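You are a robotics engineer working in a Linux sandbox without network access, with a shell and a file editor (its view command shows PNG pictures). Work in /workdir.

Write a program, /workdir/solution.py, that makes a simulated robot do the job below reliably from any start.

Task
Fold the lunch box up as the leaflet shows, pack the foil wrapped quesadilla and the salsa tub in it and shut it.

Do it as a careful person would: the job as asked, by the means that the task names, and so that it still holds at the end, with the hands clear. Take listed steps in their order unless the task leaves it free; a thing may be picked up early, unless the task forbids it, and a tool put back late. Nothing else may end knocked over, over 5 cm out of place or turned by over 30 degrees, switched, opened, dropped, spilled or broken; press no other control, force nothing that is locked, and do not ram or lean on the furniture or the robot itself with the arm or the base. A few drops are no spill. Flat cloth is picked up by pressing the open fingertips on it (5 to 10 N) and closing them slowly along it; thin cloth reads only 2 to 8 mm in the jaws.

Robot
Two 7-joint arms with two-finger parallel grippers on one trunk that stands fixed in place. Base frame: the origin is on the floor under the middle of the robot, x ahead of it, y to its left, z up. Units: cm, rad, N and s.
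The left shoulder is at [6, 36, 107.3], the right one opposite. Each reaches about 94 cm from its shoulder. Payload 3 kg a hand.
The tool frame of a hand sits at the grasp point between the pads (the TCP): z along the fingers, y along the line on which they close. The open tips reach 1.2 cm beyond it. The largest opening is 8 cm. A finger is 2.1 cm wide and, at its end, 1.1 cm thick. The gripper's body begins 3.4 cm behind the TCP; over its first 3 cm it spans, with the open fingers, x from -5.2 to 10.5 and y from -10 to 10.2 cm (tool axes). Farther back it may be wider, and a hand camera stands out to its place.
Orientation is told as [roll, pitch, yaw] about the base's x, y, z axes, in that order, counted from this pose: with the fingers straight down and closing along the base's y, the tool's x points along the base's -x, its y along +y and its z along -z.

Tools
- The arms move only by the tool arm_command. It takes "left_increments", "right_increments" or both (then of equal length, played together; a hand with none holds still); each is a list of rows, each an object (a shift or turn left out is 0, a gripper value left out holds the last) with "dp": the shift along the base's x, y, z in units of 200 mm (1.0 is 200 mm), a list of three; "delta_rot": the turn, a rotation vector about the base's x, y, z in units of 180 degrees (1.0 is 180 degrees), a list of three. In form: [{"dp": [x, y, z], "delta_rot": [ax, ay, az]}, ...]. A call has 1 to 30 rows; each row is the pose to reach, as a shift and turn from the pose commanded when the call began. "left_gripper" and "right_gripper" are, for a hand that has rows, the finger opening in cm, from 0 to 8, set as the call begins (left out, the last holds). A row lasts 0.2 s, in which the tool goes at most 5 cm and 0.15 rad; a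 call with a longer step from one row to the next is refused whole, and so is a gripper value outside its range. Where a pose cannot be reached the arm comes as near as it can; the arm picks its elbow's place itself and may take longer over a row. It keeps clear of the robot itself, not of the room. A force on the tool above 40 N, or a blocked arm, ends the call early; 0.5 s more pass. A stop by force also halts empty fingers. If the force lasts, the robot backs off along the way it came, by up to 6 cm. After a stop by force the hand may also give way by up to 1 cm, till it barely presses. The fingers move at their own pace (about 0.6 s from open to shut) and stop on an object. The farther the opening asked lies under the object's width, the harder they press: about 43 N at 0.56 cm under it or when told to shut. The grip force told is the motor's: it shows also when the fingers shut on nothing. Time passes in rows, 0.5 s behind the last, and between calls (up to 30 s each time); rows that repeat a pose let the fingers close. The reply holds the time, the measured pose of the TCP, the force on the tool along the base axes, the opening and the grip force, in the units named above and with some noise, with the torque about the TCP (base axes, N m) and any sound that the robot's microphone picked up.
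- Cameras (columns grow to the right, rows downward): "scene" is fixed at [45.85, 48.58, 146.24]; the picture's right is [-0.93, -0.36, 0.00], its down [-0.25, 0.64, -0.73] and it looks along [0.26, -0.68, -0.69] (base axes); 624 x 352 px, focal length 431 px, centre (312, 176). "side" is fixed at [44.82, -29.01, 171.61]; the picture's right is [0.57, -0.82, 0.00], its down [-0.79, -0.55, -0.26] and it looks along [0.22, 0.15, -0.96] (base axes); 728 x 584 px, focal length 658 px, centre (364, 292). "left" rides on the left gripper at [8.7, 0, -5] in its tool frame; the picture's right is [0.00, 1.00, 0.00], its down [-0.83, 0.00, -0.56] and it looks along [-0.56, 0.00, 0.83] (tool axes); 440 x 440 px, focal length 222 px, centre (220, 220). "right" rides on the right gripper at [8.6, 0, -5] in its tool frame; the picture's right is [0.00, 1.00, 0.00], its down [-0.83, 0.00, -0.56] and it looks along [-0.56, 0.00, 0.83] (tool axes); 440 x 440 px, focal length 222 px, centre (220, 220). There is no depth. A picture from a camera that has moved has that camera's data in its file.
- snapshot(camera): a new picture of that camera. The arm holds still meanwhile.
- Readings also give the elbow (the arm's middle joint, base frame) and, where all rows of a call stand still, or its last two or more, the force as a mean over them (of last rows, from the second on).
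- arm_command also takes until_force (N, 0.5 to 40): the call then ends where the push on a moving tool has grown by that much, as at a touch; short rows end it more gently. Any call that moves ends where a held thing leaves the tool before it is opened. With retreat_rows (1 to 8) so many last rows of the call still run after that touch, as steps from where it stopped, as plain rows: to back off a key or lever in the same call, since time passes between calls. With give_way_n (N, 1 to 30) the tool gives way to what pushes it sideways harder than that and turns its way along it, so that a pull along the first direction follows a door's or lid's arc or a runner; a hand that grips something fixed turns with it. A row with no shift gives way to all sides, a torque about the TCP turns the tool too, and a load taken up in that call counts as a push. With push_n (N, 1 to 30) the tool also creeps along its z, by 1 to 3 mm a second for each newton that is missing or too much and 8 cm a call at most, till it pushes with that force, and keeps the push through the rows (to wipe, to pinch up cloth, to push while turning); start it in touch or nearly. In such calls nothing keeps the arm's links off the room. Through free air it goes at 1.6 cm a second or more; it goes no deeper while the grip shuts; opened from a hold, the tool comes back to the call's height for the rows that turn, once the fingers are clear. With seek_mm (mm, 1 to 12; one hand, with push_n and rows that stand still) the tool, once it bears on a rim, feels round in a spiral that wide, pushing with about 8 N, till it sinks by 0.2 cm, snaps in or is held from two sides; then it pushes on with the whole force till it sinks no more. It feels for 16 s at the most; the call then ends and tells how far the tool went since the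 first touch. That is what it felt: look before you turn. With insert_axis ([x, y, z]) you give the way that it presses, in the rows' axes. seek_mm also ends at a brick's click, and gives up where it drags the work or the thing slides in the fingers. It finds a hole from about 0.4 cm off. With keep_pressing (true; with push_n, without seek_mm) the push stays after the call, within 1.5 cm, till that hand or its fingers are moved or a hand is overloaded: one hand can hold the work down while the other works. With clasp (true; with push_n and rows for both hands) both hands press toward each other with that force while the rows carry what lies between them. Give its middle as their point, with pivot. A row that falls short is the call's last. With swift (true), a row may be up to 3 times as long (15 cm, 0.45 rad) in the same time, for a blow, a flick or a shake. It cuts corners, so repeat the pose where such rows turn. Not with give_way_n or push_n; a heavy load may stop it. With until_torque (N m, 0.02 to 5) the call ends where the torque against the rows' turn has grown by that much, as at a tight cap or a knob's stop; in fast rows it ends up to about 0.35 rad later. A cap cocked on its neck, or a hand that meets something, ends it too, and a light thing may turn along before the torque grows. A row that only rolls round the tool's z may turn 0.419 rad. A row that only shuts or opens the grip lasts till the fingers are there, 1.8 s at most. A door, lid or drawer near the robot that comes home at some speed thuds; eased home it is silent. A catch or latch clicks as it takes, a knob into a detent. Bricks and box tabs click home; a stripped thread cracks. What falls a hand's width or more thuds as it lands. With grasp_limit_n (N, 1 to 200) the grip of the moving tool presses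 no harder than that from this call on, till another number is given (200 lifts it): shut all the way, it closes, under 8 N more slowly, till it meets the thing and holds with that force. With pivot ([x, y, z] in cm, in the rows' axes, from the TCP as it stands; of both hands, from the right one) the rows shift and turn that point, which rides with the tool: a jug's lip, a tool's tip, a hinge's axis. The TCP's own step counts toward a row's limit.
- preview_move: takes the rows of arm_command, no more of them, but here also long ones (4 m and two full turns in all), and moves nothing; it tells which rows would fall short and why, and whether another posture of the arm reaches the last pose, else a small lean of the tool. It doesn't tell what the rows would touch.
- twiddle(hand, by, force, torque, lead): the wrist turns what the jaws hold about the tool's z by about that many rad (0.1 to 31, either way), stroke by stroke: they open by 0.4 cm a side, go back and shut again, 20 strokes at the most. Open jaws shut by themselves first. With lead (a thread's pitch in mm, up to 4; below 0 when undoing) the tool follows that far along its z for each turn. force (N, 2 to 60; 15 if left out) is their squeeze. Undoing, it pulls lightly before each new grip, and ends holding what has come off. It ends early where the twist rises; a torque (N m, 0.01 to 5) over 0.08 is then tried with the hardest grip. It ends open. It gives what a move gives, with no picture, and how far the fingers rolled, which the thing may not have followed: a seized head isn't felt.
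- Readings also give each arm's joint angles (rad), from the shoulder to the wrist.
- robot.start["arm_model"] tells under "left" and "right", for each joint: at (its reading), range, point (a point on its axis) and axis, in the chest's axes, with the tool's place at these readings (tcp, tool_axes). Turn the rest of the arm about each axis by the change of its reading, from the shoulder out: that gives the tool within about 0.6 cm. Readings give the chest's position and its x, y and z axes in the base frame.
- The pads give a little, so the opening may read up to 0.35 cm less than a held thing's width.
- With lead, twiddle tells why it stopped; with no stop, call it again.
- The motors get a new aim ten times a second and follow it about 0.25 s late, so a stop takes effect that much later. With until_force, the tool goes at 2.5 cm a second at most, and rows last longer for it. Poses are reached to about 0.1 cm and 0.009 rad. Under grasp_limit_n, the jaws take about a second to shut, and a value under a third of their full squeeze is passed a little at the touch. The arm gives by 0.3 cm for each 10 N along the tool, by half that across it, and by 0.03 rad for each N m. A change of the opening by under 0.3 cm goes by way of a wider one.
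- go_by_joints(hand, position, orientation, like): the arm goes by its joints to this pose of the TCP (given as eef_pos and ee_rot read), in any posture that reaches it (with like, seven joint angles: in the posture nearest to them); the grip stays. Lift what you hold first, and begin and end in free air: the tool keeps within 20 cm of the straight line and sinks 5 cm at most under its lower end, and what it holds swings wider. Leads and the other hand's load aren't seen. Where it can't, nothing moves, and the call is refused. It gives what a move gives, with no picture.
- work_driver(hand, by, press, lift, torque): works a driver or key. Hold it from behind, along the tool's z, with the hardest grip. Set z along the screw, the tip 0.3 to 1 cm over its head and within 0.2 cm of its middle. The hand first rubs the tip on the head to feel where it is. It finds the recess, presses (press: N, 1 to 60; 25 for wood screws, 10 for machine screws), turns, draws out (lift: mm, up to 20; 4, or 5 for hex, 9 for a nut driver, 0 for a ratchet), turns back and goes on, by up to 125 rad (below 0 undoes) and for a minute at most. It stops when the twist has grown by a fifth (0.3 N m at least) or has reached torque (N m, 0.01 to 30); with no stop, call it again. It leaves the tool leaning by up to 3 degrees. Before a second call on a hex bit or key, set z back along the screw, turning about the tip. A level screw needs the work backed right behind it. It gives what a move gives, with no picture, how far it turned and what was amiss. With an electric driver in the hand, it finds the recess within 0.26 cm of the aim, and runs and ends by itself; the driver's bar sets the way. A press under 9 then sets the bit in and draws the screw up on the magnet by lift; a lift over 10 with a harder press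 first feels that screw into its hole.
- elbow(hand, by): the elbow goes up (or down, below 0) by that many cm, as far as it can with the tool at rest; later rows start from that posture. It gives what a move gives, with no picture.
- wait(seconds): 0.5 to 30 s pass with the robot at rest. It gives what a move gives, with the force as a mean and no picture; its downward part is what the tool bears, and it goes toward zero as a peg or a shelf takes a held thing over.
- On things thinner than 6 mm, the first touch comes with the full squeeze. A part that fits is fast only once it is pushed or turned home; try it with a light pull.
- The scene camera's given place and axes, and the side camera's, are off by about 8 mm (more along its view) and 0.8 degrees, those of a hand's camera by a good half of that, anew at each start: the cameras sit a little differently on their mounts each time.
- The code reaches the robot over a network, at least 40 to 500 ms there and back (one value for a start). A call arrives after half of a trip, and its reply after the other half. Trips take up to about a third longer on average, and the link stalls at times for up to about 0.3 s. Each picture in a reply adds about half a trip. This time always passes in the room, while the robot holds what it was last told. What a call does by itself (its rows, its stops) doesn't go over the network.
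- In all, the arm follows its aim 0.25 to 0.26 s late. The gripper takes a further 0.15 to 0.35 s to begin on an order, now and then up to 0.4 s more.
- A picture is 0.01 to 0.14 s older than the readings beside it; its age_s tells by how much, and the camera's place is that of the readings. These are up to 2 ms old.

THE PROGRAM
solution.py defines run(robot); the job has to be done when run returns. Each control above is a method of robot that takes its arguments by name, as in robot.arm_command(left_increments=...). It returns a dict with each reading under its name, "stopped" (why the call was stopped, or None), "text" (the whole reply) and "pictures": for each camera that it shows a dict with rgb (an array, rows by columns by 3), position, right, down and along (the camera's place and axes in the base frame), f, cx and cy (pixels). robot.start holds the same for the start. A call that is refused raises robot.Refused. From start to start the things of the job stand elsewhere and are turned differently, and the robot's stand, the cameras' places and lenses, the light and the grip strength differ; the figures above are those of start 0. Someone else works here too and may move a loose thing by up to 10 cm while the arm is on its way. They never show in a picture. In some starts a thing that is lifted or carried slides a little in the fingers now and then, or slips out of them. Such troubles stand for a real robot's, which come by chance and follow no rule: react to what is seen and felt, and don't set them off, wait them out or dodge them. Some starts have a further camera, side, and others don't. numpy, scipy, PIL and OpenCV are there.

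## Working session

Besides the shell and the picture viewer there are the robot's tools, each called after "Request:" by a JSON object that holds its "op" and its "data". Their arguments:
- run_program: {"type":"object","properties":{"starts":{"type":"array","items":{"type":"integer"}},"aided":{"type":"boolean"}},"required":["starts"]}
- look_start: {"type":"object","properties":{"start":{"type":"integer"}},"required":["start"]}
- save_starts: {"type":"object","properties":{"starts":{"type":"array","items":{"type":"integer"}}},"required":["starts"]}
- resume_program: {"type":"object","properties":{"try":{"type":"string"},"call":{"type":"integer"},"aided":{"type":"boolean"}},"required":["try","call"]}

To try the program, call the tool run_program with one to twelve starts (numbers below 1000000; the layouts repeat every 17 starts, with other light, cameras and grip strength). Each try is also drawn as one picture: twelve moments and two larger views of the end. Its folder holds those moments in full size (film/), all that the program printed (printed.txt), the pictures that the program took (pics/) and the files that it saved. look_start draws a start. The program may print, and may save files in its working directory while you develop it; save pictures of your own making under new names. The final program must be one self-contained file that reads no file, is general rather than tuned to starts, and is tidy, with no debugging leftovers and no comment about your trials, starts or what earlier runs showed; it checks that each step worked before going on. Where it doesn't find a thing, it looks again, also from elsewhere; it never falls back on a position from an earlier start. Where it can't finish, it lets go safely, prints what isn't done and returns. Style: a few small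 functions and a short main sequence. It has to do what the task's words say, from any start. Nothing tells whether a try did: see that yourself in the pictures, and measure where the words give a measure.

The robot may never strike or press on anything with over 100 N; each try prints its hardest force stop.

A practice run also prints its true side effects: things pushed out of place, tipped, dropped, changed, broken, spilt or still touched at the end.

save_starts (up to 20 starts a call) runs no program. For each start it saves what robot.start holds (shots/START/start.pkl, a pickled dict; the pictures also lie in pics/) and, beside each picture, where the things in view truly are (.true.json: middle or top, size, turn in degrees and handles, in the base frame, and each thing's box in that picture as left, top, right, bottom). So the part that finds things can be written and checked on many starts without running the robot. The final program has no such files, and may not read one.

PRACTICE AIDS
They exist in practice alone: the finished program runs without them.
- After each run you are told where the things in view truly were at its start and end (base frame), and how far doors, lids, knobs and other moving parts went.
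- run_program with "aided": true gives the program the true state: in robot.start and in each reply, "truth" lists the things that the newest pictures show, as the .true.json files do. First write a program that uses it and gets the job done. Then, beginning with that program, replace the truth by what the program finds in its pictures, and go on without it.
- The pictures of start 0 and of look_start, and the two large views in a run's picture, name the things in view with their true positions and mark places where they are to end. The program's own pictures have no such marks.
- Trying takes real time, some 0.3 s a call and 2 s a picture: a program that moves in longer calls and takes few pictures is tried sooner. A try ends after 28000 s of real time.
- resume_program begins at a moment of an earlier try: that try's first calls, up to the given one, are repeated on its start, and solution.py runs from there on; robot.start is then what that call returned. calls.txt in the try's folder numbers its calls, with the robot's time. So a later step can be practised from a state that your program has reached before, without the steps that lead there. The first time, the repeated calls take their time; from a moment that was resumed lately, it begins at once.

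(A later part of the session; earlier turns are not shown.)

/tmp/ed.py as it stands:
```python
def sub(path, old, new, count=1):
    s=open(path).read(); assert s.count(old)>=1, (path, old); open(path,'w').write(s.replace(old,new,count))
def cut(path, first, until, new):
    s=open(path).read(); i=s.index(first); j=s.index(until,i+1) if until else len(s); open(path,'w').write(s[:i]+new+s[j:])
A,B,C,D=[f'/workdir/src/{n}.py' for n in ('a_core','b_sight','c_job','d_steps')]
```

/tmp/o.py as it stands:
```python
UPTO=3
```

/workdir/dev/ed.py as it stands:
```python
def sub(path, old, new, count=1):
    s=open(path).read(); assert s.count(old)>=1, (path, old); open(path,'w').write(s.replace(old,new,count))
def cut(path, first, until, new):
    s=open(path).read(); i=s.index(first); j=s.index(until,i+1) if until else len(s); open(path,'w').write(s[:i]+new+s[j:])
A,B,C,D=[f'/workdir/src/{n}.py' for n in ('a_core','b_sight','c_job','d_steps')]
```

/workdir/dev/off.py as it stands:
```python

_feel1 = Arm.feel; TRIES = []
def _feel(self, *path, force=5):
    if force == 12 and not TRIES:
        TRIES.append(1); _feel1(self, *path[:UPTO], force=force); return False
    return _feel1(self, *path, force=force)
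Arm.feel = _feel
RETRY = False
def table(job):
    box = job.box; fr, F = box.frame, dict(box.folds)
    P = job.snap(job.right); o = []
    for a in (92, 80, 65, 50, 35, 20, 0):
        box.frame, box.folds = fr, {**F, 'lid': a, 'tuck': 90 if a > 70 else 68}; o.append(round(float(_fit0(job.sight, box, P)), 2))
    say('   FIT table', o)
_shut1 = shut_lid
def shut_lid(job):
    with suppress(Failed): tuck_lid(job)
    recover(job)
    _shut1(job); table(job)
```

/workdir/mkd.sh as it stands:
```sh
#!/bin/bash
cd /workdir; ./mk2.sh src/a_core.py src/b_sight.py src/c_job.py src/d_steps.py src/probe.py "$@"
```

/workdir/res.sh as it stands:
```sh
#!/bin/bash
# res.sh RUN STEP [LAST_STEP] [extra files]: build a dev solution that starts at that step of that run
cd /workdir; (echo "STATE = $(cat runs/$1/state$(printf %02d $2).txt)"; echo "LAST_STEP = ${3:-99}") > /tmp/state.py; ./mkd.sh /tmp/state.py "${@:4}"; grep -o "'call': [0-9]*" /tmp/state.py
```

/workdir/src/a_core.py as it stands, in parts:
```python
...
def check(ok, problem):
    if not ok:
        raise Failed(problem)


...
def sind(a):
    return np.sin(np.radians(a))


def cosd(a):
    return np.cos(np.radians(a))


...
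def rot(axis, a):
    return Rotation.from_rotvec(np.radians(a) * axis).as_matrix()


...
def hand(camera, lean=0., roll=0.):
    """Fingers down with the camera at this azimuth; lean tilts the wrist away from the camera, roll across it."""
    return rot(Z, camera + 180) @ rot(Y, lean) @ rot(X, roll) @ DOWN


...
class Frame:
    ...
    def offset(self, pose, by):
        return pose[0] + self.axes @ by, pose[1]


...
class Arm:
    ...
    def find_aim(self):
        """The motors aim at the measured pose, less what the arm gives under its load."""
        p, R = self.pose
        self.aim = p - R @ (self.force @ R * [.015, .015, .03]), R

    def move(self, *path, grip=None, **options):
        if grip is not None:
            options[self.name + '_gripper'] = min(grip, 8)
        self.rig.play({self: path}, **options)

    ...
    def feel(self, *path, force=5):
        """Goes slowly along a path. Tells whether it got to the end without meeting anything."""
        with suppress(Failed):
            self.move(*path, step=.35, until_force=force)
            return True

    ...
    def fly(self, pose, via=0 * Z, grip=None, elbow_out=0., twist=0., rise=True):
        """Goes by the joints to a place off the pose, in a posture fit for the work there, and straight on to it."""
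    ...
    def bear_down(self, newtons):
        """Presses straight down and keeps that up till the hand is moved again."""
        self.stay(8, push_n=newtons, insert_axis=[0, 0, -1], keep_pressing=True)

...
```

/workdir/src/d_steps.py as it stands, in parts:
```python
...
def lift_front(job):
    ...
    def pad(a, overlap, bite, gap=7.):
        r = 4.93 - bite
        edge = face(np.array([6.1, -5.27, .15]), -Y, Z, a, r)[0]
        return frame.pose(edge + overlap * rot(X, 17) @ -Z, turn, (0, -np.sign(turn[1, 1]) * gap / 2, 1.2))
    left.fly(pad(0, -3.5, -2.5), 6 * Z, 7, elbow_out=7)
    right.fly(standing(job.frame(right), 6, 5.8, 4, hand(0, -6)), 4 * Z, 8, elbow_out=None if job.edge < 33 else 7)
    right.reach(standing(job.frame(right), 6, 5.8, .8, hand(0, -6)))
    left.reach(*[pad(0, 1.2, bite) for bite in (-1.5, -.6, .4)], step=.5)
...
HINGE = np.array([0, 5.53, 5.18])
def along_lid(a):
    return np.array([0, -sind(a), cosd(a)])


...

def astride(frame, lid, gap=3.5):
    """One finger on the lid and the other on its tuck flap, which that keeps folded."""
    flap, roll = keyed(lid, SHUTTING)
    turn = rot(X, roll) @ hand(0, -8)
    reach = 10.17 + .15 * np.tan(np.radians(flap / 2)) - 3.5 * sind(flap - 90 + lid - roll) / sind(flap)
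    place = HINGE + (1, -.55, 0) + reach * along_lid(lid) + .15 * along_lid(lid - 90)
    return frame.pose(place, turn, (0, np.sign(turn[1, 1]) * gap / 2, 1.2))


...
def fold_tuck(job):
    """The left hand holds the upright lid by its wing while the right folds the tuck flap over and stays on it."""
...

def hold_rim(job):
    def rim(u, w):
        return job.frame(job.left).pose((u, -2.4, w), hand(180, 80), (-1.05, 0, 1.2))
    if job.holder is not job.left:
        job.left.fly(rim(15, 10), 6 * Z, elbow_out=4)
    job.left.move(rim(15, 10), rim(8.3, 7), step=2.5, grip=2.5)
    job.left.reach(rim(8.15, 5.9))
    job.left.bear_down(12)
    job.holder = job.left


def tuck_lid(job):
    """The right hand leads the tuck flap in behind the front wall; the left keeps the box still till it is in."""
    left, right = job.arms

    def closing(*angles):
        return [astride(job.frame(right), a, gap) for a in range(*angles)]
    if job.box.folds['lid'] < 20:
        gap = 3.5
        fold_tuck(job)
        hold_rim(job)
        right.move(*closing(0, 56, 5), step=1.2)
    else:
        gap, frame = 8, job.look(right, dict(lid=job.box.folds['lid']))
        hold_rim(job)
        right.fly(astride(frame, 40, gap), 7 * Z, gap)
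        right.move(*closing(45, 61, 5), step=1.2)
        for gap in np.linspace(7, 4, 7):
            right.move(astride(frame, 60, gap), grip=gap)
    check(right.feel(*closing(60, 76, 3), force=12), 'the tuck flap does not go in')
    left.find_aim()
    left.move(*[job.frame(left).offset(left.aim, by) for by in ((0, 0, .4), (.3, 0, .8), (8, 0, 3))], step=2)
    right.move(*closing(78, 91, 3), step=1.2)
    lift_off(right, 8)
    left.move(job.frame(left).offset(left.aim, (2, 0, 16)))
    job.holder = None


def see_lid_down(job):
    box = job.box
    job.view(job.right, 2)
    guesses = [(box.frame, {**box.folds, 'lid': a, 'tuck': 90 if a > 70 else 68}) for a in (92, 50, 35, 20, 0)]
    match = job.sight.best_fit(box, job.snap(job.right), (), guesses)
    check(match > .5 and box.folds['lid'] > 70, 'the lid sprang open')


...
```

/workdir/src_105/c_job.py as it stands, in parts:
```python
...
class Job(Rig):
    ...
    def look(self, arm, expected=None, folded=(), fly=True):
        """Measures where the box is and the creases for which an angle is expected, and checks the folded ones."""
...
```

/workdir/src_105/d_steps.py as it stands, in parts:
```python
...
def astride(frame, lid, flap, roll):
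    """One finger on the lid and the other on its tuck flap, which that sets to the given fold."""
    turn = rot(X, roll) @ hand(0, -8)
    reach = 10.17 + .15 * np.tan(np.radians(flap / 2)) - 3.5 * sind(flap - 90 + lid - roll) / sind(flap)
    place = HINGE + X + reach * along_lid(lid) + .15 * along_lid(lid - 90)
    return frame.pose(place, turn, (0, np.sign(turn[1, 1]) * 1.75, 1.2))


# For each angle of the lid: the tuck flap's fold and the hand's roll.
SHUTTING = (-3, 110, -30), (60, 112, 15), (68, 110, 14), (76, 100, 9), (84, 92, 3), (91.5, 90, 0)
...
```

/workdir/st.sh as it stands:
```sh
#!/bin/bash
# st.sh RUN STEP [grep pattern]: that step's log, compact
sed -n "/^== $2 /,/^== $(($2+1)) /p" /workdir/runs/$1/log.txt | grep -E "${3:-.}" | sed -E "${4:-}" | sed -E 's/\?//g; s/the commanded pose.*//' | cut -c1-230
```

Request:
{"op": "resume_program", "data": {"try": "106_start109", "call": 407, "aided": true}}

```text
start 109: the program ran to its end; ended at 775 s after 80 calls; force stops 0; side effects: none; picture: runs/116_start109/film.png
truly, at the start (base frame, cm): lunch box middle [38.1, -20.1, 74.1], turned -79.0 degrees; foil wrapped quesadilla middle [51.6, -40.3, 74.8], turned -141.0 degrees; lunch box inside top [38.5, -20.0, 74.3], turned -79.0 degrees; salsa tub middle [36.2, -51.5, 75.0], turned -162.0 degrees; lunch box right inner wall middle [41.4, -36.4, 74.1], turned to 0.0 degrees (shut 90.0, open 0.0); lunch box right wall top middle [40.8, -33.6, 74.1], turned to 0.0 degrees (shut 90.0, open 0.0); lunch box left back ear middle [43.7, -8.5, 74.1], turned to 0.0 degrees (shut 90.0, open 0.0); lunch box left lid wing middle [51.6, -8.2, 74.1], turned to 0.0 degrees (shut 90.0, open 0.0); lunch box right outer wall middle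 [40.3, -30.8, 74.1], turned to -0.0 degrees (shut 90.0, open 0.0); lunch box right front ear middle [32.6, -31.7, 74.1], turned to -0.0 degrees (shut 90.0, open 0.0); lunch box back wall middle [45.8, -18.6, 74.1], turned to -0.0 degrees (shut 90.0, open 0.0); lunch box lid middle [53.3, -17.1, 74.1], turned to -0.0 degrees (shut 90.0, open 0.0); lunch box left outer wall middle [36.0, -9.4, 74.1], turned to -0.0 degrees (shut 90.0, open 0.0); lunch box left wall top middle [35.4, -6.6, 74.1], turned to 0.0 degrees (shut 90.0, open 0.0); lunch box right back ear middle [47.7, -28.7, 74.1], turned to 0.0 degrees (shut 90.0, open 0.0); lunch box left inner wall middle [34.9, -3.8, 74.1], turned to 0.0 degrees (shut 90.0, open 0.0)
truly, at the end (base frame, cm): lunch box middle [47.6, -5.1, 74.1], turned -90.0 degrees; foil wrapped quesadilla middle [47.7, -7.2, 75.1], turned -179.0 degrees; lunch box inside top [48.0, -5.1, 74.3], turned -90.0 degrees; salsa tub middle [47.1, -2.5, 75.3], turned -92.0 degrees; lunch box tuck flap middle [44.8, -5.1, 87.2], turned to 65.5 degrees (shut 90.0, open 0.0); lunch box right lid wing middle [48.4, -11.9, 82.5], turned to 103.1 degrees (shut 90.0, open 0.0); lunch box left lid wing middle [48.3, 1.7, 82.5], turned to 103.2 degrees (shut 90.0, open 0.0); lunch box right wall top middle [47.7, -13.1, 79.3], turned to 90.5 degrees (shut 90.0, open 0.0); lunch box left wall top middle [47.6, 2.9, 79.2], turned to 91.6 degrees (shut 90.0, open 0.0); lunch box lid middle [49.8, -5.1, 83.4], turned to 33.6 degrees (shut 90.0, open 0.0); lunch box right outer wall middle [47.7, -13.4, 76.7], turned to 89.4 degrees (shut 90.0, open 0.0); lunch box left outer wall middle [47.6, 3.3, 76.7], turned to 89.4 degrees (shut 90.0, open 0.0);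 lunch box right inner wall middle [47.7, -12.7, 76.7], turned to 88.7 degrees (shut 90.0, open 0.0); lunch box left front ear middle [44.4, 2.9, 76.7], turned to 89.4 degrees (shut 90.0, open 0.0); lunch box left inner wall middle [47.6, 2.6, 76.7], turned to 87.6 degrees (shut 90.0, open 0.0); lunch box right back ear middle [50.6, -13.1, 76.5], turned to 89.5 degrees (shut 90.0, open 0.0)
truly, parts that move: lunch box right inner wall turns from 90 (shut) to 0 (open) degrees: 0 at the start, 0 to 88.7 on the way, 88.7 at the end; lunch box right wall top turns from 90 (shut) to 0 (open) degrees: 0 at the start, 0 to 90.8 on the way, 90.5 at the end; lunch box left back ear turns from 90 (shut) to 0 (open) degrees: 0 at the start, 0 to 89.5 on the way, 89.4 at the end; lunch box left lid wing turns from 90 (shut) to 0 (open) degrees: 0 at the start, 0 to 172 on the way, 103.2 at the end; lunch box right outer wall turns from 90 (shut) to 0 (open) degrees: -0 at the start, -0 to 89.4 on the way, 89.4 at the end; lunch box right front ear turns from 90 (shut) to 0 (open) degrees: -0 at the start, -0 to 89.4 on the way, 89.4 at the end; lunch box back wall turns from 90 (shut) to 0 (open) degrees: -0 at the start, -0 to 91.5 on the way, 91.4 at the end; lunch box lid turns from 90 (shut) to 0 (open) degrees: -0 at the start, -0 to 66.4 on the way, 33.6 at the end
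Stopped: the tuck flap does not go in. Not done: shut lid
```

```bash
cd /workdir && ./st.sh $(ls runs | tail -1) 15 "tuck_lid|shut_lid:7|STOP|FAIL|FIT" 's/ FW=.*LID=/ LID=/; s/ RBE=.*TF=/ TF=/; s/ Q\(.*//; s/tuck_lid//; s/ l\[[^]]*\] F\[[^]]*\] g[0-9.]*//' | head -40
```

```text
   FIT fold_tuck:5 lunch box q=0.94 err [0.02 0.19 0.  ] -0.8 prior [-0.18 -0.33] lid 2/3
[421] :10 r[1.3 -2.5 10.3] F[-2.9 -1.5 3.9] g3.57 | BW=86 LID=56 TF=108 @48.8,-5.0,-88
[422] :18 r[1.3 -3.1 9.0] F[-1.0 -6.0 4.9] g3.53 | BW=86 LID=66 TF=103 @48.8,-5.0,-88
   FAILED check:2 the tuck flap does not go in
   FIT recover lunch box True [-0.03  0.27  0.  ] 0 front 90/87 back 93/90 lid 31/35 left side 90/89 right side 90/89
[455] :12 r[15.1 1.8 24.2] F[1.0 1.2 0.7] g7.95 | BW=90 LID=35 TF=63 @48.8,-5.0,-88
[456] :12 | BW=90 LID=35 TF=63 @48.8,-5.0,-88
   FIT :12 lunch box q=0.92 err [-0.02  0.27  0.  ] -1.3 prior [-0.03  0.27] lid 31/35
[463] :14 r[1.1 -3.2 18.8] F[-0.3 -0.5 -1.4] g7.95 | BW=90 LID=35 TF=63 @48.8,-5.0,-88
[464] :14 r[1.0 -3.3 11.9] F[0.3 0.8 -0.4] g7.95 | BW=90 LID=42 TF=63 @48.8,-5.0,-88
[465] :15 r[1.1 -4.9 8.9] F[1.1 0.6 1.8] g7.95 | BW=90 LID=62 TF=63 @48.8,-5.0,-88
[466] :17 r[1.1 -4.4 9.0] F[-0.7 1.6 0.4] g7.01 | BW=90 LID=62 TF=63 @48.8,-5.0,-88
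[467] :17 r[1.1 -4.1 9.3] F[0.8 0.7 3.0] g6.55 | BW=90 LID=59 TF=66 @48.8,-5.0,-88
[468] :17 r[1.1 -3.8 9.6] F[3.0 -0.0 10.4] g6.27 | BW=90 LID=55 TF=73 @48.8,-5.0,-88
[469] :17 r[1.1 -3.3 10.1] F[0.1 1.0 15.7] g5.87 | BW=91 LID=49 TF=82 @48.8,-5.0,-88
[470] :17 r[1.1 -3.0 10.4] F[3.6 3.1 20.8] g5.55 | BW=91 LID=45 TF=88 @48.8,-5.0,-88
[471] :17 r[1.1 -2.9 10.5] F[4.3 1.6 20.6] g5.52 | BW=92 LID=44 TF=90 @48.8,-5.0,-88
[472] :17 r[1.1 -2.6 10.6] F[7.1 1.6 24.8] g5.38 | BW=92 LID=42 TF=93 @48.8,-5.0,-88
[473] :18 r[1.1 -1.8 11.1] F[-0.2 4.8 15.9] g4.92 | BW=92 LID=36 TF=103 @48.2,-5.0,-89
   STOP stopped in row 4 (right hand): the force on the tool changed by as much as was asked; 
   FAILED check:2 stopped in row 4 (right hand): the force on the tool changed by as much as was asked; 
   FAILED check:2 the tuck flap does not go in
```

```bash
cd /workdir && python3 - <<'EOF'
exec(open('/workdir/dev/ed.py').read())
sub(D,"def astride(frame, lid, gap=3.5):","def astride(frame, lid):")
sub(D,"np.sign(turn[1, 1]) * gap / 2, 1.2))\n\n\ndef fold_wings","np.sign(turn[1, 1]) * 1.75, 1.2))\n\n\ndef fold_wings")
cut(D,"def tuck_lid(job):","    left.find_aim()\n    left.move(*[job.frame(left)",'''def refold_tuck(job):
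    """Two fingertips come down on either side of the half open lid's edge and squeeze the tuck flap in again."""
    arm, frame = job.right, job.frame(job.right)

    def pose(lid, flap):
        crease = HINGE + (1, -.25, 0) + 10.17 * along_lid(lid)
        return frame.pose(crease, rot(X, lid + flap / 2 - 90) @ hand(0, -8), (0, 0, 1.4 - 3.2 * sind(flap / 2)))
    arm.fly(pose(28, 65), 5 * Z, 5.4)
    arm.move(*[pose(lid, 65) for lid in (35, 40, 45, 50)], step=1.2)
    for flap in (80, 92, 103, 113):
        arm.move(pose(50, flap), grip=6.4 * cosd(flap / 2))


def tuck_lid(job):
    """The right hand leads the tuck flap in behind the front wall; the left keeps the box still till it is in."""
    left, right = job.arms

    def closing(*angles):
        return [astride(job.frame(right), a) for a in range(*angles)]
    if job.box.folds['lid'] < 20:
        fold_tuck(job)
        hold_rim(job)
        right.move(*closing(0, 56, 5), step=1.2)
    else:
        job.look(right, dict(lid=job.box.folds['lid']))
        hold_rim(job)
        refold_tuck(job)
    check(right.feel(*closing(60, 76, 3), force=12), 'the tuck flap does not go in')
''')
EOF
./res.sh 106_start109 15 99 /tmp/o.py dev/off.py
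```

```text
'call': 407
```

Request:
{"op": "resume_program", "data": {"try": "106_start109", "call": 407, "aided": true}}

```text
start 109: the program ran to its end; ended at 780 s after 78 calls; force stops 0; side effects: none; picture: runs/117_start109/film.png
truly, at the start (base frame, cm): lunch box middle [38.1, -20.1, 74.1], turned -79.0 degrees; foil wrapped quesadilla middle [51.6, -40.3, 74.8], turned -141.0 degrees; lunch box inside top [38.5, -20.0, 74.3], turned -79.0 degrees; salsa tub middle [36.2, -51.5, 75.0], turned -162.0 degrees; lunch box right inner wall middle [41.4, -36.4, 74.1], turned to 0.0 degrees (shut 90.0, open 0.0); lunch box right wall top middle [40.8, -33.6, 74.1], turned to 0.0 degrees (shut 90.0, open 0.0); lunch box left back ear middle [43.7, -8.5, 74.1], turned to 0.0 degrees (shut 90.0, open 0.0); lunch box left lid wing middle [51.6, -8.2, 74.1], turned to 0.0 degrees (shut 90.0, open 0.0); lunch box right outer wall middle [40.3, -30.8, 74.1], turned to -0.0 degrees (shut 90.0, open 0.0); lunch box right front ear middle [32.6, -31.7, 74.1], turned to -0.0 degrees (shut 90.0, open 0.0); lunch box back wall middle [45.8, -18.6, 74.1], turned to -0.0 degrees (shut 90.0, open 0.0); lunch box lid middle [53.3, -17.1, 74.1], turned to -0.0 degrees (shut 90.0, open 0.0); lunch box left outer wall middle [36.0, -9.4, 74.1], turned to -0.0 degrees (shut 90.0, open 0.0); lunch box left wall top middle [35.4, -6.6, 74.1], turned to 0.0 degrees (shut 90.0, open 0.0); lunch box right back ear middle [47.7, -28.7, 74.1], turned to 0.0 degrees (shut 90.0, open 0.0); lunch box left inner wall middle [34.9, -3.8, 74.1], turned to 0.0 degrees (shut 90.0, open 0.0)
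truly, at the end (base frame, cm): lunch box middle [49.2, -4.8, 74.1], turned -85.0 degrees; foil wrapped quesadilla middle [49.4, -7.0, 75.1], turned -175.0 degrees; lunch box inside top [49.6, -4.8, 74.3], turned -85.0 degrees; salsa tub middle [48.4, -2.3, 75.3], turned -87.0 degrees; lunch box left lid wing middle [49.4, 2.0, 82.4], turned to 103.1 degrees (shut 90.0, open 0.0); lunch box tuck flap middle [46.3, -5.1, 87.0], turned to 65.1 degrees (shut 90.0, open 0.0); lunch box right lid wing middle [50.5, -11.6, 82.4], turned to 103.0 degrees (shut 90.0, open 0.0); lunch box left wall top middle [48.6, 3.2, 79.2], turned to 91.6 degrees (shut 90.0, open 0.0); lunch box right wall top middle [49.9, -12.8, 79.3], turned to 90.4 degrees (shut 90.0, open 0.0); lunch box lid middle [51.4, -4.7, 83.3], turned to 36.8 degrees (shut 90.0, open 0.0); lunch box right front ear middle [46.6, -13.1, 76.8], turned to 89.4 degrees (shut 90.0, open 0.0); lunch box left outer wall middle [48.5, 3.5, 76.7], turned to 89.4 degrees (shut 90.0, open 0.0); lunch box left front ear middle [45.3, 2.9, 76.8], turned to 89.4 degrees (shut 90.0, open 0.0); lunch box left inner wall middle [48.6, 2.8, 76.7], turned to 87.6 degrees (shut 90.0, open 0.0); lunch box right outer wall middle [49.9, -13.2, 76.7], turned to 89.4 degrees (shut 90.0, open 0.0); lunch box right inner wall middle [49.8, -12.5, 76.7], turned to 88.8 degrees (shut 90.0, open 0.0)
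truly, parts that move: lunch box right inner wall turns from 90 (shut) to 0 (open) degrees: 0 at the start, 0 to 88.8 on the way, 88.8 at the end; lunch box right wall top turns from 90 (shut) to 0 (open) degrees: 0 at the start, 0 to 90.8 on the way, 90.4 at the end; lunch box left back ear turns from 90 (shut) to 0 (open) degrees: 0 at the start, 0 to 89.5 on the way, 89.4 at the end; lunch box left lid wing turns from 90 (shut) to 0 (open) degrees: 0 at the start, 0 to 172 on the way, 103.1 at the end; lunch box right outer wall turns from 90 (shut) to 0 (open) degrees: -0 at the start, -0 to 89.4 on the way, 89.4 at the end; lunch box right front ear turns from 90 (shut) to 0 (open) degrees: -0 at the start, -0 to 89.4 on the way, 89.4 at the end; lunch box back wall turns from 90 (shut) to 0 (open) degrees: -0 at the start, -0 to 90.1 on the way, 89.8 at the end; lunch box lid turns from 90 (shut) to 0 (open) degrees: -0 at the start, -0 to 66 on the way, 36.8 at the end
Stopped: the tuck flap does not go in. Not done: shut lid
```

```bash
cd /workdir && ./st.sh $(ls runs | tail -1) 15 "tuck_lid|refold|shut_lid:7|STOP|FAIL|FIT" 's/ FW=.*LID=/ LID=/; s/ RBE=.*TF=/ TF=/; s/ Q\(.*//; s/tuck_lid//; s/ l\[[^]]*\] F\[[^]]*\] g[0-9.]*//' | head -40
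```

```text
   FIT fold_tuck:5 lunch box q=0.93 err [0.02 0.18 0.  ] -0.8 prior [-0.18 -0.33] lid 2/3
[421] :9 r[1.3 -2.4 10.3] F[-1.5 -0.3 3.9] g3.57 | BW=86 LID=55 TF=109 @48.7,-5.0,-88
[422] :14 r[1.3 -3.2 9.0] F[-2.5 -4.7 3.4] g3.55 | BW=86 LID=66 TF=105 @48.8,-5.0,-88
   FAILED check:2 the tuck flap does not go in
   FIT recover lunch box True [-0.02  0.15  0.  ] 0 front 90/87 back 94/90 lid 30/35 left side 90/89 right side 90/89
[455] :11 r[15.0 1.6 24.2] F[0.3 0.4 -0.5] g7.97 | BW=90 LID=35 TF=64 @48.8,-5.0,-88
[456] :11 | BW=90 LID=35 TF=64 @48.8,-5.0,-88
   FIT :11 lunch box q=0.91 err [0.01 0.22 0.  ] -0.7 prior [-0.02  0.15] lid 31/35
[463] refold_tuck:7 r[15.0 1.6 24.2] F[-0.1 0.2 0.9] g5.38 | BW=90 LID=35 TF=64 @48.8,-5.0,-88
[464] refold_tuck:7 r[0.9 0.5 18.9] F[0.3 0.9 -0.5] g5.38 | BW=90 LID=35 TF=64 @48.8,-5.0,-88
[465] refold_tuck:7 r[1.1 0.5 13.9] F[0.9 0.4 0.2] g5.38 | BW=90 LID=35 TF=64 @48.8,-5.0,-88
[466] refold_tuck:8 r[1.0 -2.4 11.5] F[-0.4 -0.1 1.1] g5.38 | BW=90 LID=50 TF=69 @48.8,-5.0,-88
[467] refold_tuck:10 r[1.0 -2.3 11.1] F[1.1 -1.0 0.2] g4.88 | BW=90 LID=50 TF=85 @48.8,-5.0,-88
[468] refold_tuck:10 r[1.0 -2.2 10.9] F[0.7 -2.8 1.3] g4.50 | BW=90 LID=51 TF=96 @48.8,-5.0,-88
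[469] refold_tuck:10 r[0.9 -2.4 10.7] F[-0.7 -1.9 1.5] g4.05 | BW=90 LID=52 TF=102 @49.0,-4.9,-87
[470] refold_tuck:10 r[1.0 -2.5 10.6] F[-0.1 -3.0 2.0] g3.56 | BW=90 LID=54 TF=107 @49.2,-4.8,-85
[471] :14 r[1.2 -3.4 9.2] F[-0.9 -3.3 4.3] g3.52 | BW=90 LID=66 TF=93 @49.2,-4.8,-85
   STOP stopped in row 8 (right hand): the force on the tool changed by as much as was asked; 
   FAILED check:2 stopped in row 8 (right hand): the force on the tool changed by as much as was asked; 
   FAILED check:2 the tuck flap does not go in
```

```bash
cd /workdir && python3 - <<'EOF'
exec(open('/workdir/dev/ed.py').read())
sub(D,"place = HINGE + (1, -.55, 0)","place = HINGE + (1, -.3, 0)")
sub(D,"job.left.bear_down(12)","job.left.bear_down(22)")
EOF
./res.sh 106_start109 15 99 /tmp/o.py dev/off.py
```

```text
'call': 407
```

Request:
{"op": "resume_program", "data": {"try": "106_start109", "call": 407, "aided": true}}

```text
start 109: the program ran to its end; ended at 785 s after 80 calls; force stops 0; side effects: none; picture: runs/118_start109/film.png
truly, at the start (base frame, cm): lunch box middle [38.1, -20.1, 74.1], turned -79.0 degrees; foil wrapped quesadilla middle [51.6, -40.3, 74.8], turned -141.0 degrees; lunch box inside top [38.5, -20.0, 74.3], turned -79.0 degrees; salsa tub middle [36.2, -51.5, 75.0], turned -162.0 degrees; lunch box right inner wall middle [41.4, -36.4, 74.1], turned to 0.0 degrees (shut 90.0, open 0.0); lunch box right wall top middle [40.8, -33.6, 74.1], turned to 0.0 degrees (shut 90.0, open 0.0); lunch box left back ear middle [43.7, -8.5, 74.1], turned to 0.0 degrees (shut 90.0, open 0.0); lunch box left lid wing middle [51.6, -8.2, 74.1], turned to 0.0 degrees (shut 90.0, open 0.0); lunch box right outer wall middle [40.3, -30.8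, 74.1], turned to -0.0 degrees (shut 90.0, open 0.0); lunch box right front ear middle [32.6, -31.7, 74.1], turned to -0.0 degrees (shut 90.0, open 0.0); lunch box back wall middle [45.8, -18.6, 74.1], turned to -0.0 degrees (shut 90.0, open 0.0); lunch box lid middle [53.3, -17.1, 74.1], turned to -0.0 degrees (shut 90.0, open 0.0); lunch box left outer wall middle [36.0, -9.4, 74.1], turned to -0.0 degrees (shut 90.0, open 0.0); lunch box left wall top middle [35.4, -6.6, 74.1], turned to 0.0 degrees (shut 90.0, open 0.0); lunch box right back ear middle [47.7, -28.7, 74.1], turned to 0.0 degrees (shut 90.0, open 0.0); lunch box left inner wall middle [34.9, -3.8, 74.1], turned to 0.0 degrees (shut 90.0, open 0.0)
truly, at the end (base frame, cm): lunch box middle [49.1, -4.9, 74.1], turned -89.0 degrees; foil wrapped quesadilla middle [49.1, -7.0, 75.1], turned -178.0 degrees; lunch box inside top [49.5, -4.9, 74.3], turned -89.0 degrees; salsa tub middle [48.4, -2.3, 75.3], turned -91.0 degrees; lunch box lid middle [49.1, -4.9, 79.0], turned to 91.1 degrees (shut 90.0, open 0.0); lunch box right wall top middle [49.2, -12.9, 79.3], turned to 90.3 degrees (shut 90.0, open 0.0); lunch box right lid wing middle [49.2, -11.7, 77.2], turned to 103.0 degrees (shut 90.0, open 0.0); lunch box left wall top middle [48.9, 3.1, 79.2], turned to 93.8 degrees (shut 90.0, open 0.0); lunch box back wall middle [54.3, -4.8, 76.7], turned to 91.5 degrees (shut 90.0, open 0.0); lunch box right inner wall middle [49.2, -12.5, 76.7], turned to 88.9 degrees (shut 90.0, open 0.0); lunch box right outer wall middle [49.3, -13.2, 76.7], turned to 89.4 degrees (shut 90.0, open 0.0); lunch box right back ear middle [52.2, -12.8, 76.5], turned to 89.5 degrees (shut 90.0, open 0.0); lunch box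 tuck flap middle [44.1, -5.0, 76.6], turned to 88.3 degrees (shut 90.0, open 0.0); lunch box left lid wing middle [49.0, 1.9, 77.2], turned to 103.0 degrees (shut 90.0, open 0.0); lunch box front wall middle [43.7, -5.0, 76.7], turned to 86.8 degrees (shut 90.0, open 0.0); lunch box left inner wall middle [49.0, 2.8, 76.7], turned to 85.4 degrees (shut 90.0, open 0.0)
truly, parts that move: lunch box right inner wall turns from 90 (shut) to 0 (open) degrees: 0 at the start, 0 to 88.9 on the way, 88.9 at the end; lunch box right wall top turns from 90 (shut) to 0 (open) degrees: 0 at the start, 0 to 90.8 on the way, 90.3 at the end; lunch box left back ear turns from 90 (shut) to 0 (open) degrees: 0 at the start, 0 to 89.9 on the way, 89.5 at the end; lunch box left lid wing turns from 90 (shut) to 0 (open) degrees: 0 at the start, 0 to 172 on the way, 103 at the end; lunch box right outer wall turns from 90 (shut) to 0 (open) degrees: -0 at the start, -0 to 89.4 on the way, 89.4 at the end; lunch box right front ear turns from 90 (shut) to 0 (open) degrees: -0 at the start, -0 to 89.4 on the way, 89.4 at the end; lunch box back wall turns from 90 (shut) to 0 (open) degrees: -0 at the start, -0 to 91.5 on the way, 91.5 at the end; lunch box lid turns from 90 (shut) to 0 (open) degrees: -0 at the start, -0 to 91.1 on the way, 91.1 at the end
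The lunch box is folded, packed and shut.
```

```bash
cd /workdir && ./st.sh $(ls runs | tail -1) 15 "tuck_lid|refold|hold_rim:7|shut_lid:7|STOP|FAIL|FIT" 's/ FW=.*LID=/ LID=/; s/ RBE=.*TF=/ TF=/; s/ Q\(.*//; s/tuck_lid//; s/refold_tuck/R/' | head -40
```

```text
   FIT fold_tuck:5 lunch box q=0.94 err [0.01 0.19 0.  ] -0.7 prior [-0.18 -0.33] lid 2/3
[420] hold_rim:7 l[8.8 -2.2 6.5] F[-1.3 -2.0 22.1] g2.55 r[1.1 5.0 14.9] F[-0.9 -0.3 3.1] g3.58 | BW=86 LID=4 TF=108 @48.8,-5.0,-88
[421] :9 l[8.8 -2.2 6.5] F[0.2 -2.4 22.5] g2.55 r[1.3 -2.2 10.3] F[0.1 -2.7 3.6] g3.41 | BW=86 LID=52 TF=118 @48.8,-5.0,-88
[422] :14 l[8.8 -2.2 6.5] F[-0.8 -1.5 22.3] g2.55 r[1.4 -2.8 9.0] F[-1.2 -0.4 2.7] g3.44 | BW=86 LID=63 TF=118 @48.8,-5.0,-88
   FAILED check:2 the tuck flap does not go in
   FIT recover lunch box True [-0.02  0.16  0.  ] 0 front 91/87 back 94/91 lid 30/33 left side 90/90 right side 90/89
[455] :11 l[14.0 1.7 29.2] F[-0.2 -0.1 -0.1] g7.96 r[15.0 1.7 24.2] F[0.5 -0.3 0.1] g7.98 | BW=91 LID=33 TF=68 @48.8,-4.9,-88
[456] :11 | BW=91 LID=33 TF=68 @48.8,-4.9,-88
   FIT :11 lunch box q=0.94 err [-0.04  0.2   0.  ] -0.4 prior [-0.02  0.16] lid 30/33
[461] hold_rim:7 l[9.0 -2.1 6.6] F[-0.4 -2.7 22.7] g2.48 | BW=91 LID=33 TF=68 @48.8,-4.9,-88
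[462] R:7 l[9.0 -2.1 6.6] F[-0.5 -2.5 21.9] g2.48 r[15.0 1.6 24.2] F[0.6 0.3 0.2] g5.44 | BW=91 LID=33 TF=68 @48.8,-4.9,-88
[463] R:7 l[9.0 -2.1 6.6] F[-0.0 -2.3 22.7] g2.48 r[0.9 0.5 18.9] F[-0.5 0.7 0.2] g5.44 | BW=91 LID=33 TF=68 @48.8,-4.9,-88
[464] R:7 l[9.0 -2.1 6.6] F[-0.9 -1.3 23.8] g2.48 r[1.0 0.6 13.9] F[0.2 -0.6 -0.2] g5.44 | BW=91 LID=33 TF=68 @48.8,-4.9,-88
[465] R:8 l[9.0 -2.1 6.6] F[-0.5 -2.3 21.7] g2.48 r[0.9 -2.4 11.3] F[0.4 0.2 1.1] g5.39 | BW=91 LID=48 TF=72 @48.8,-4.9,-88
[466] R:10 l[9.0 -2.1 6.6] F[-0.8 -2.3 22.8] g2.48 r[0.9 -2.3 11.0] F[0.1 -0.8 0.8] g4.94 | BW=91 LID=49 TF=87 @48.8,-4.9,-88
[467] R:10 l[9.0 -2.1 6.6] F[-0.1 -1.4 22.4] g2.48 r[0.9 -2.3 10.8] F[0.8 -0.7 1.4] g4.43 | BW=91 LID=49 TF=98 @48.8,-4.9,-88
[468] R:10 l[9.0 -2.1 6.6] F[-0.6 -1.1 22.5] g2.48 r[0.8 -2.1 10.7] F[-0.8 -1.6 1.4] g3.98 | BW=91 LID=49 TF=109 @48.8,-4.9,-88
[469] R:10 l[9.0 -2.1 6.6] F[-0.9 -2.3 22.5] g2.48 r[0.8 -2.1 10.5] F[-1.3 -4.2 2.5] g3.60 | BW=91 LID=50 TF=118 @48.8,-4.9,-88
[470] :14 l[9.1 -2.1 6.6] F[-0.1 -2.6 22.8] g2.47 r[1.1 -2.8 8.2] F[-1.5 1.4 4.6] g3.67 | BW=92 LID=71 TF=116 @48.7,-5.0,-89
[471] :16 l[17.3 -2.4 8.8] F[-0.7 0.1 0.1] g2.46 r[1.1 -2.8 8.1] F[2.0 -0.9 5.9] g3.67 | BW=92 LID=72 TF=116 @48.7,-5.0,-89
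[472] :17 r[1.2 -3.4 6.6] F[-0.1 -1.4 4.8] g3.51 | BW=92 LID=89 TF=90 @49.1,-5.0,-89
[473] :18 r[1.1 -3.4 8.1] F[0.2 -0.7 0.5] g3.51 | BW=92 LID=89 TF=90 @49.1,-5.0,-89
[474] :18 r[1.1 -3.4 16.1] F[0.3 1.4 -0.2] g3.51 | BW=92 LID=89 TF=90 @49.1,-5.0,-89
[475] :19 l[19.2 -2.7 24.9] F[0.3 0.5 0.4] g2.46 | BW=92 LID=89 TF=90 @49.1,-5.0,-89
[482] shut_lid:7 r[-0.1 -3.0 6.3] F[3.2 0.6 7.1] g0.01 | BW=92 LID=91 TF=88 @49.1,-4.9,-89
   FIT table [0.85, 0.93, 0.66, 0.61, 0.59, 0.59, 0.52]
```

```bash
cd /workdir && python3 - <<'EOF'
exec(open('/workdir/dev/ed.py').read())
sub(D,"    right.move(*closing(78, 91, 3), step=1.2)\n","    right.move(*[job.frame(right).offset(pose, -.35 * Y) for pose in closing(78, 91, 3)], step=1.2)\n")
sub(D,"def hold_rim(job):\n","def hold_rim(job):\n    \"\"\"The left hand presses on the front part of its side wall, clear of the lid.\"\"\"\n")
sub(D,"def see_lid_down(job):\n","def see_lid_down(job):\n    \"\"\"Looks from above the box, from where an open lid would stand out beyond its far end.\"\"\"\n")
EOF
sed -n '/^# For each angle of the lid/,/^def shut_lid/p' src/d_steps.py; awk 'length>120' src/[a-d]*.py; cp -r src src_119; ./mkd.sh
```

```text
# For each angle of the lid: the tuck flap's fold and the hand's roll.
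SHUTTING = (-3, 110, -30), (60, 112, 15), (68, 110, 14), (76, 100, 9), (84, 92, 3), (91.5, 90, 0)


def astride(frame, lid):
    """One finger on the lid and the other on its tuck flap, which that keeps folded."""
    flap, roll = keyed(lid, SHUTTING)
    turn = rot(X, roll) @ hand(0, -8)
    reach = 10.17 + .15 * np.tan(np.radians(flap / 2)) - 3.5 * sind(flap - 90 + lid - roll) / sind(flap)
    place = HINGE + (1, -.3, 0) + reach * along_lid(lid) + .15 * along_lid(lid - 90)
    return frame.pose(place, turn, (0, np.sign(turn[1, 1]) * 1.75, 1.2))


def fold_wings(job):
    left, right = job.arms
    frame = job.look(left, dict(lid=job.box.folds['lid']))
    top = [frame.pose(HINGE + 3.5 * X + r * along_lid(-3), hand(0, -12)) for r in (15.6, 11.6)]
    left.fly(top[0], 3 * Z, 4, elbow_out=5)
    left.move(top[1], step=2)
    grip_card(left)
    fold_wing(job, right)
    left.let_go(5, 4)
    left.move(frame.offset(left.aim, 18 * X))
    fold_wing(job, left)
    leave_wing(job, right)


def fold_tuck(job):
    """The left hand holds the upright lid by its wing while the right folds the tuck flap over and stays on it."""
    left, right = job.arms
    if job.holder is not left:
        fold_wing(job, left)
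    frame = job.look(right, dict(lid=0))
    crease, turn = HINGE + X + 10.17 * along_lid(-3), rot(X, -30) @ hand(0, -8)
    contacts = [face(crease, along_lid(-3), along_lid(87), a, 3.3) for a in range(0, 101, 10)]
    path = [bearing(frame, contact, turn, 3.5, -Y) for contact in contacts]
    right.fly(frame.offset(path[0], 1.5 * Y), 5 * Z, 3.5)
    right.move(*path, astride(frame, -3), step=1.5)
    job.box.folds['tuck'] = 68
    leave_wing(job, left)


def hold_rim(job):
    """The left hand presses on the front part of its side wall, clear of the lid."""
    def rim(u, w):
        return job.frame(job.left).pose((u, -2.4, w), hand(180, 80), (-1.05, 0, 1.2))
    if job.holder is not job.left:
        job.left.fly(rim(15, 10), 6 * Z, elbow_out=4)
    job.left.move(rim(15, 10), rim(8.3, 7), step=2.5, grip=2.5)
    job.left.reach(rim(8.15, 5.9))
    job.left.bear_down(22)
    job.holder = job.left


def refold_tuck(job):
    """Two fingertips come down on either side of the half open lid's edge and squeeze the tuck flap in again."""
    arm, frame = job.right, job.frame(job.right)

    def pose(lid, flap):
        crease = HINGE + (1, -.25, 0) + 10.17 * along_lid(lid)
        return frame.pose(crease, rot(X, lid + flap / 2 - 90) @ hand(0, -8), (0, 0, 1.4 - 3.2 * sind(flap / 2)))
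    arm.fly(pose(28, 65), 5 * Z, 5.4)
    arm.move(*[pose(lid, 65) for lid in (35, 40, 45, 50)], step=1.2)
    for flap in (80, 92, 103, 113):
        arm.move(pose(50, flap), grip=6.4 * cosd(flap / 2))


def tuck_lid(job):
    """The right hand leads the tuck flap in behind the front wall; the left keeps the box still till it is in."""
    left, right = job.arms

    def closing(*angles):
        return [astride(job.frame(right), a) for a in range(*angles)]
    if job.box.folds['lid'] < 20:
        fold_tuck(job)
        hold_rim(job)
        right.move(*closing(0, 56, 5), step=1.2)
    else:
        job.look(right, dict(lid=job.box.folds['lid']))
        hold_rim(job)
        refold_tuck(job)
    check(right.feel(*closing(60, 76, 3), force=12), 'the tuck flap does not go in')
    left.find_aim()
    left.move(*[job.frame(left).offset(left.aim, by) for by in ((0, 0, .4), (.3, 0, .8), (8, 0, 3))], step=2)
    right.move(*[job.frame(right).offset(pose, -.35 * Y) for pose in closing(78, 91, 3)], step=1.2)
    lift_off(right, 8)
    left.move(job.frame(left).offset(left.aim, (2, 0, 16)))
    job.holder = None


def see_lid_down(job):
    """Looks from above the box, from where an open lid would stand out beyond its far end."""
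    box = job.box
    job.view(job.right, 2)
    guesses = [(box.frame, {**box.folds, 'lid': a, 'tuck': 90 if a > 70 else 68}) for a in (92, 50, 35, 20, 0)]
    match = job.sight.best_fit(box, job.snap(job.right), (), guesses)
    check(match > .5 and box.folds['lid'] > 70, 'the lid sprang open')


def shut_lid(job):
```

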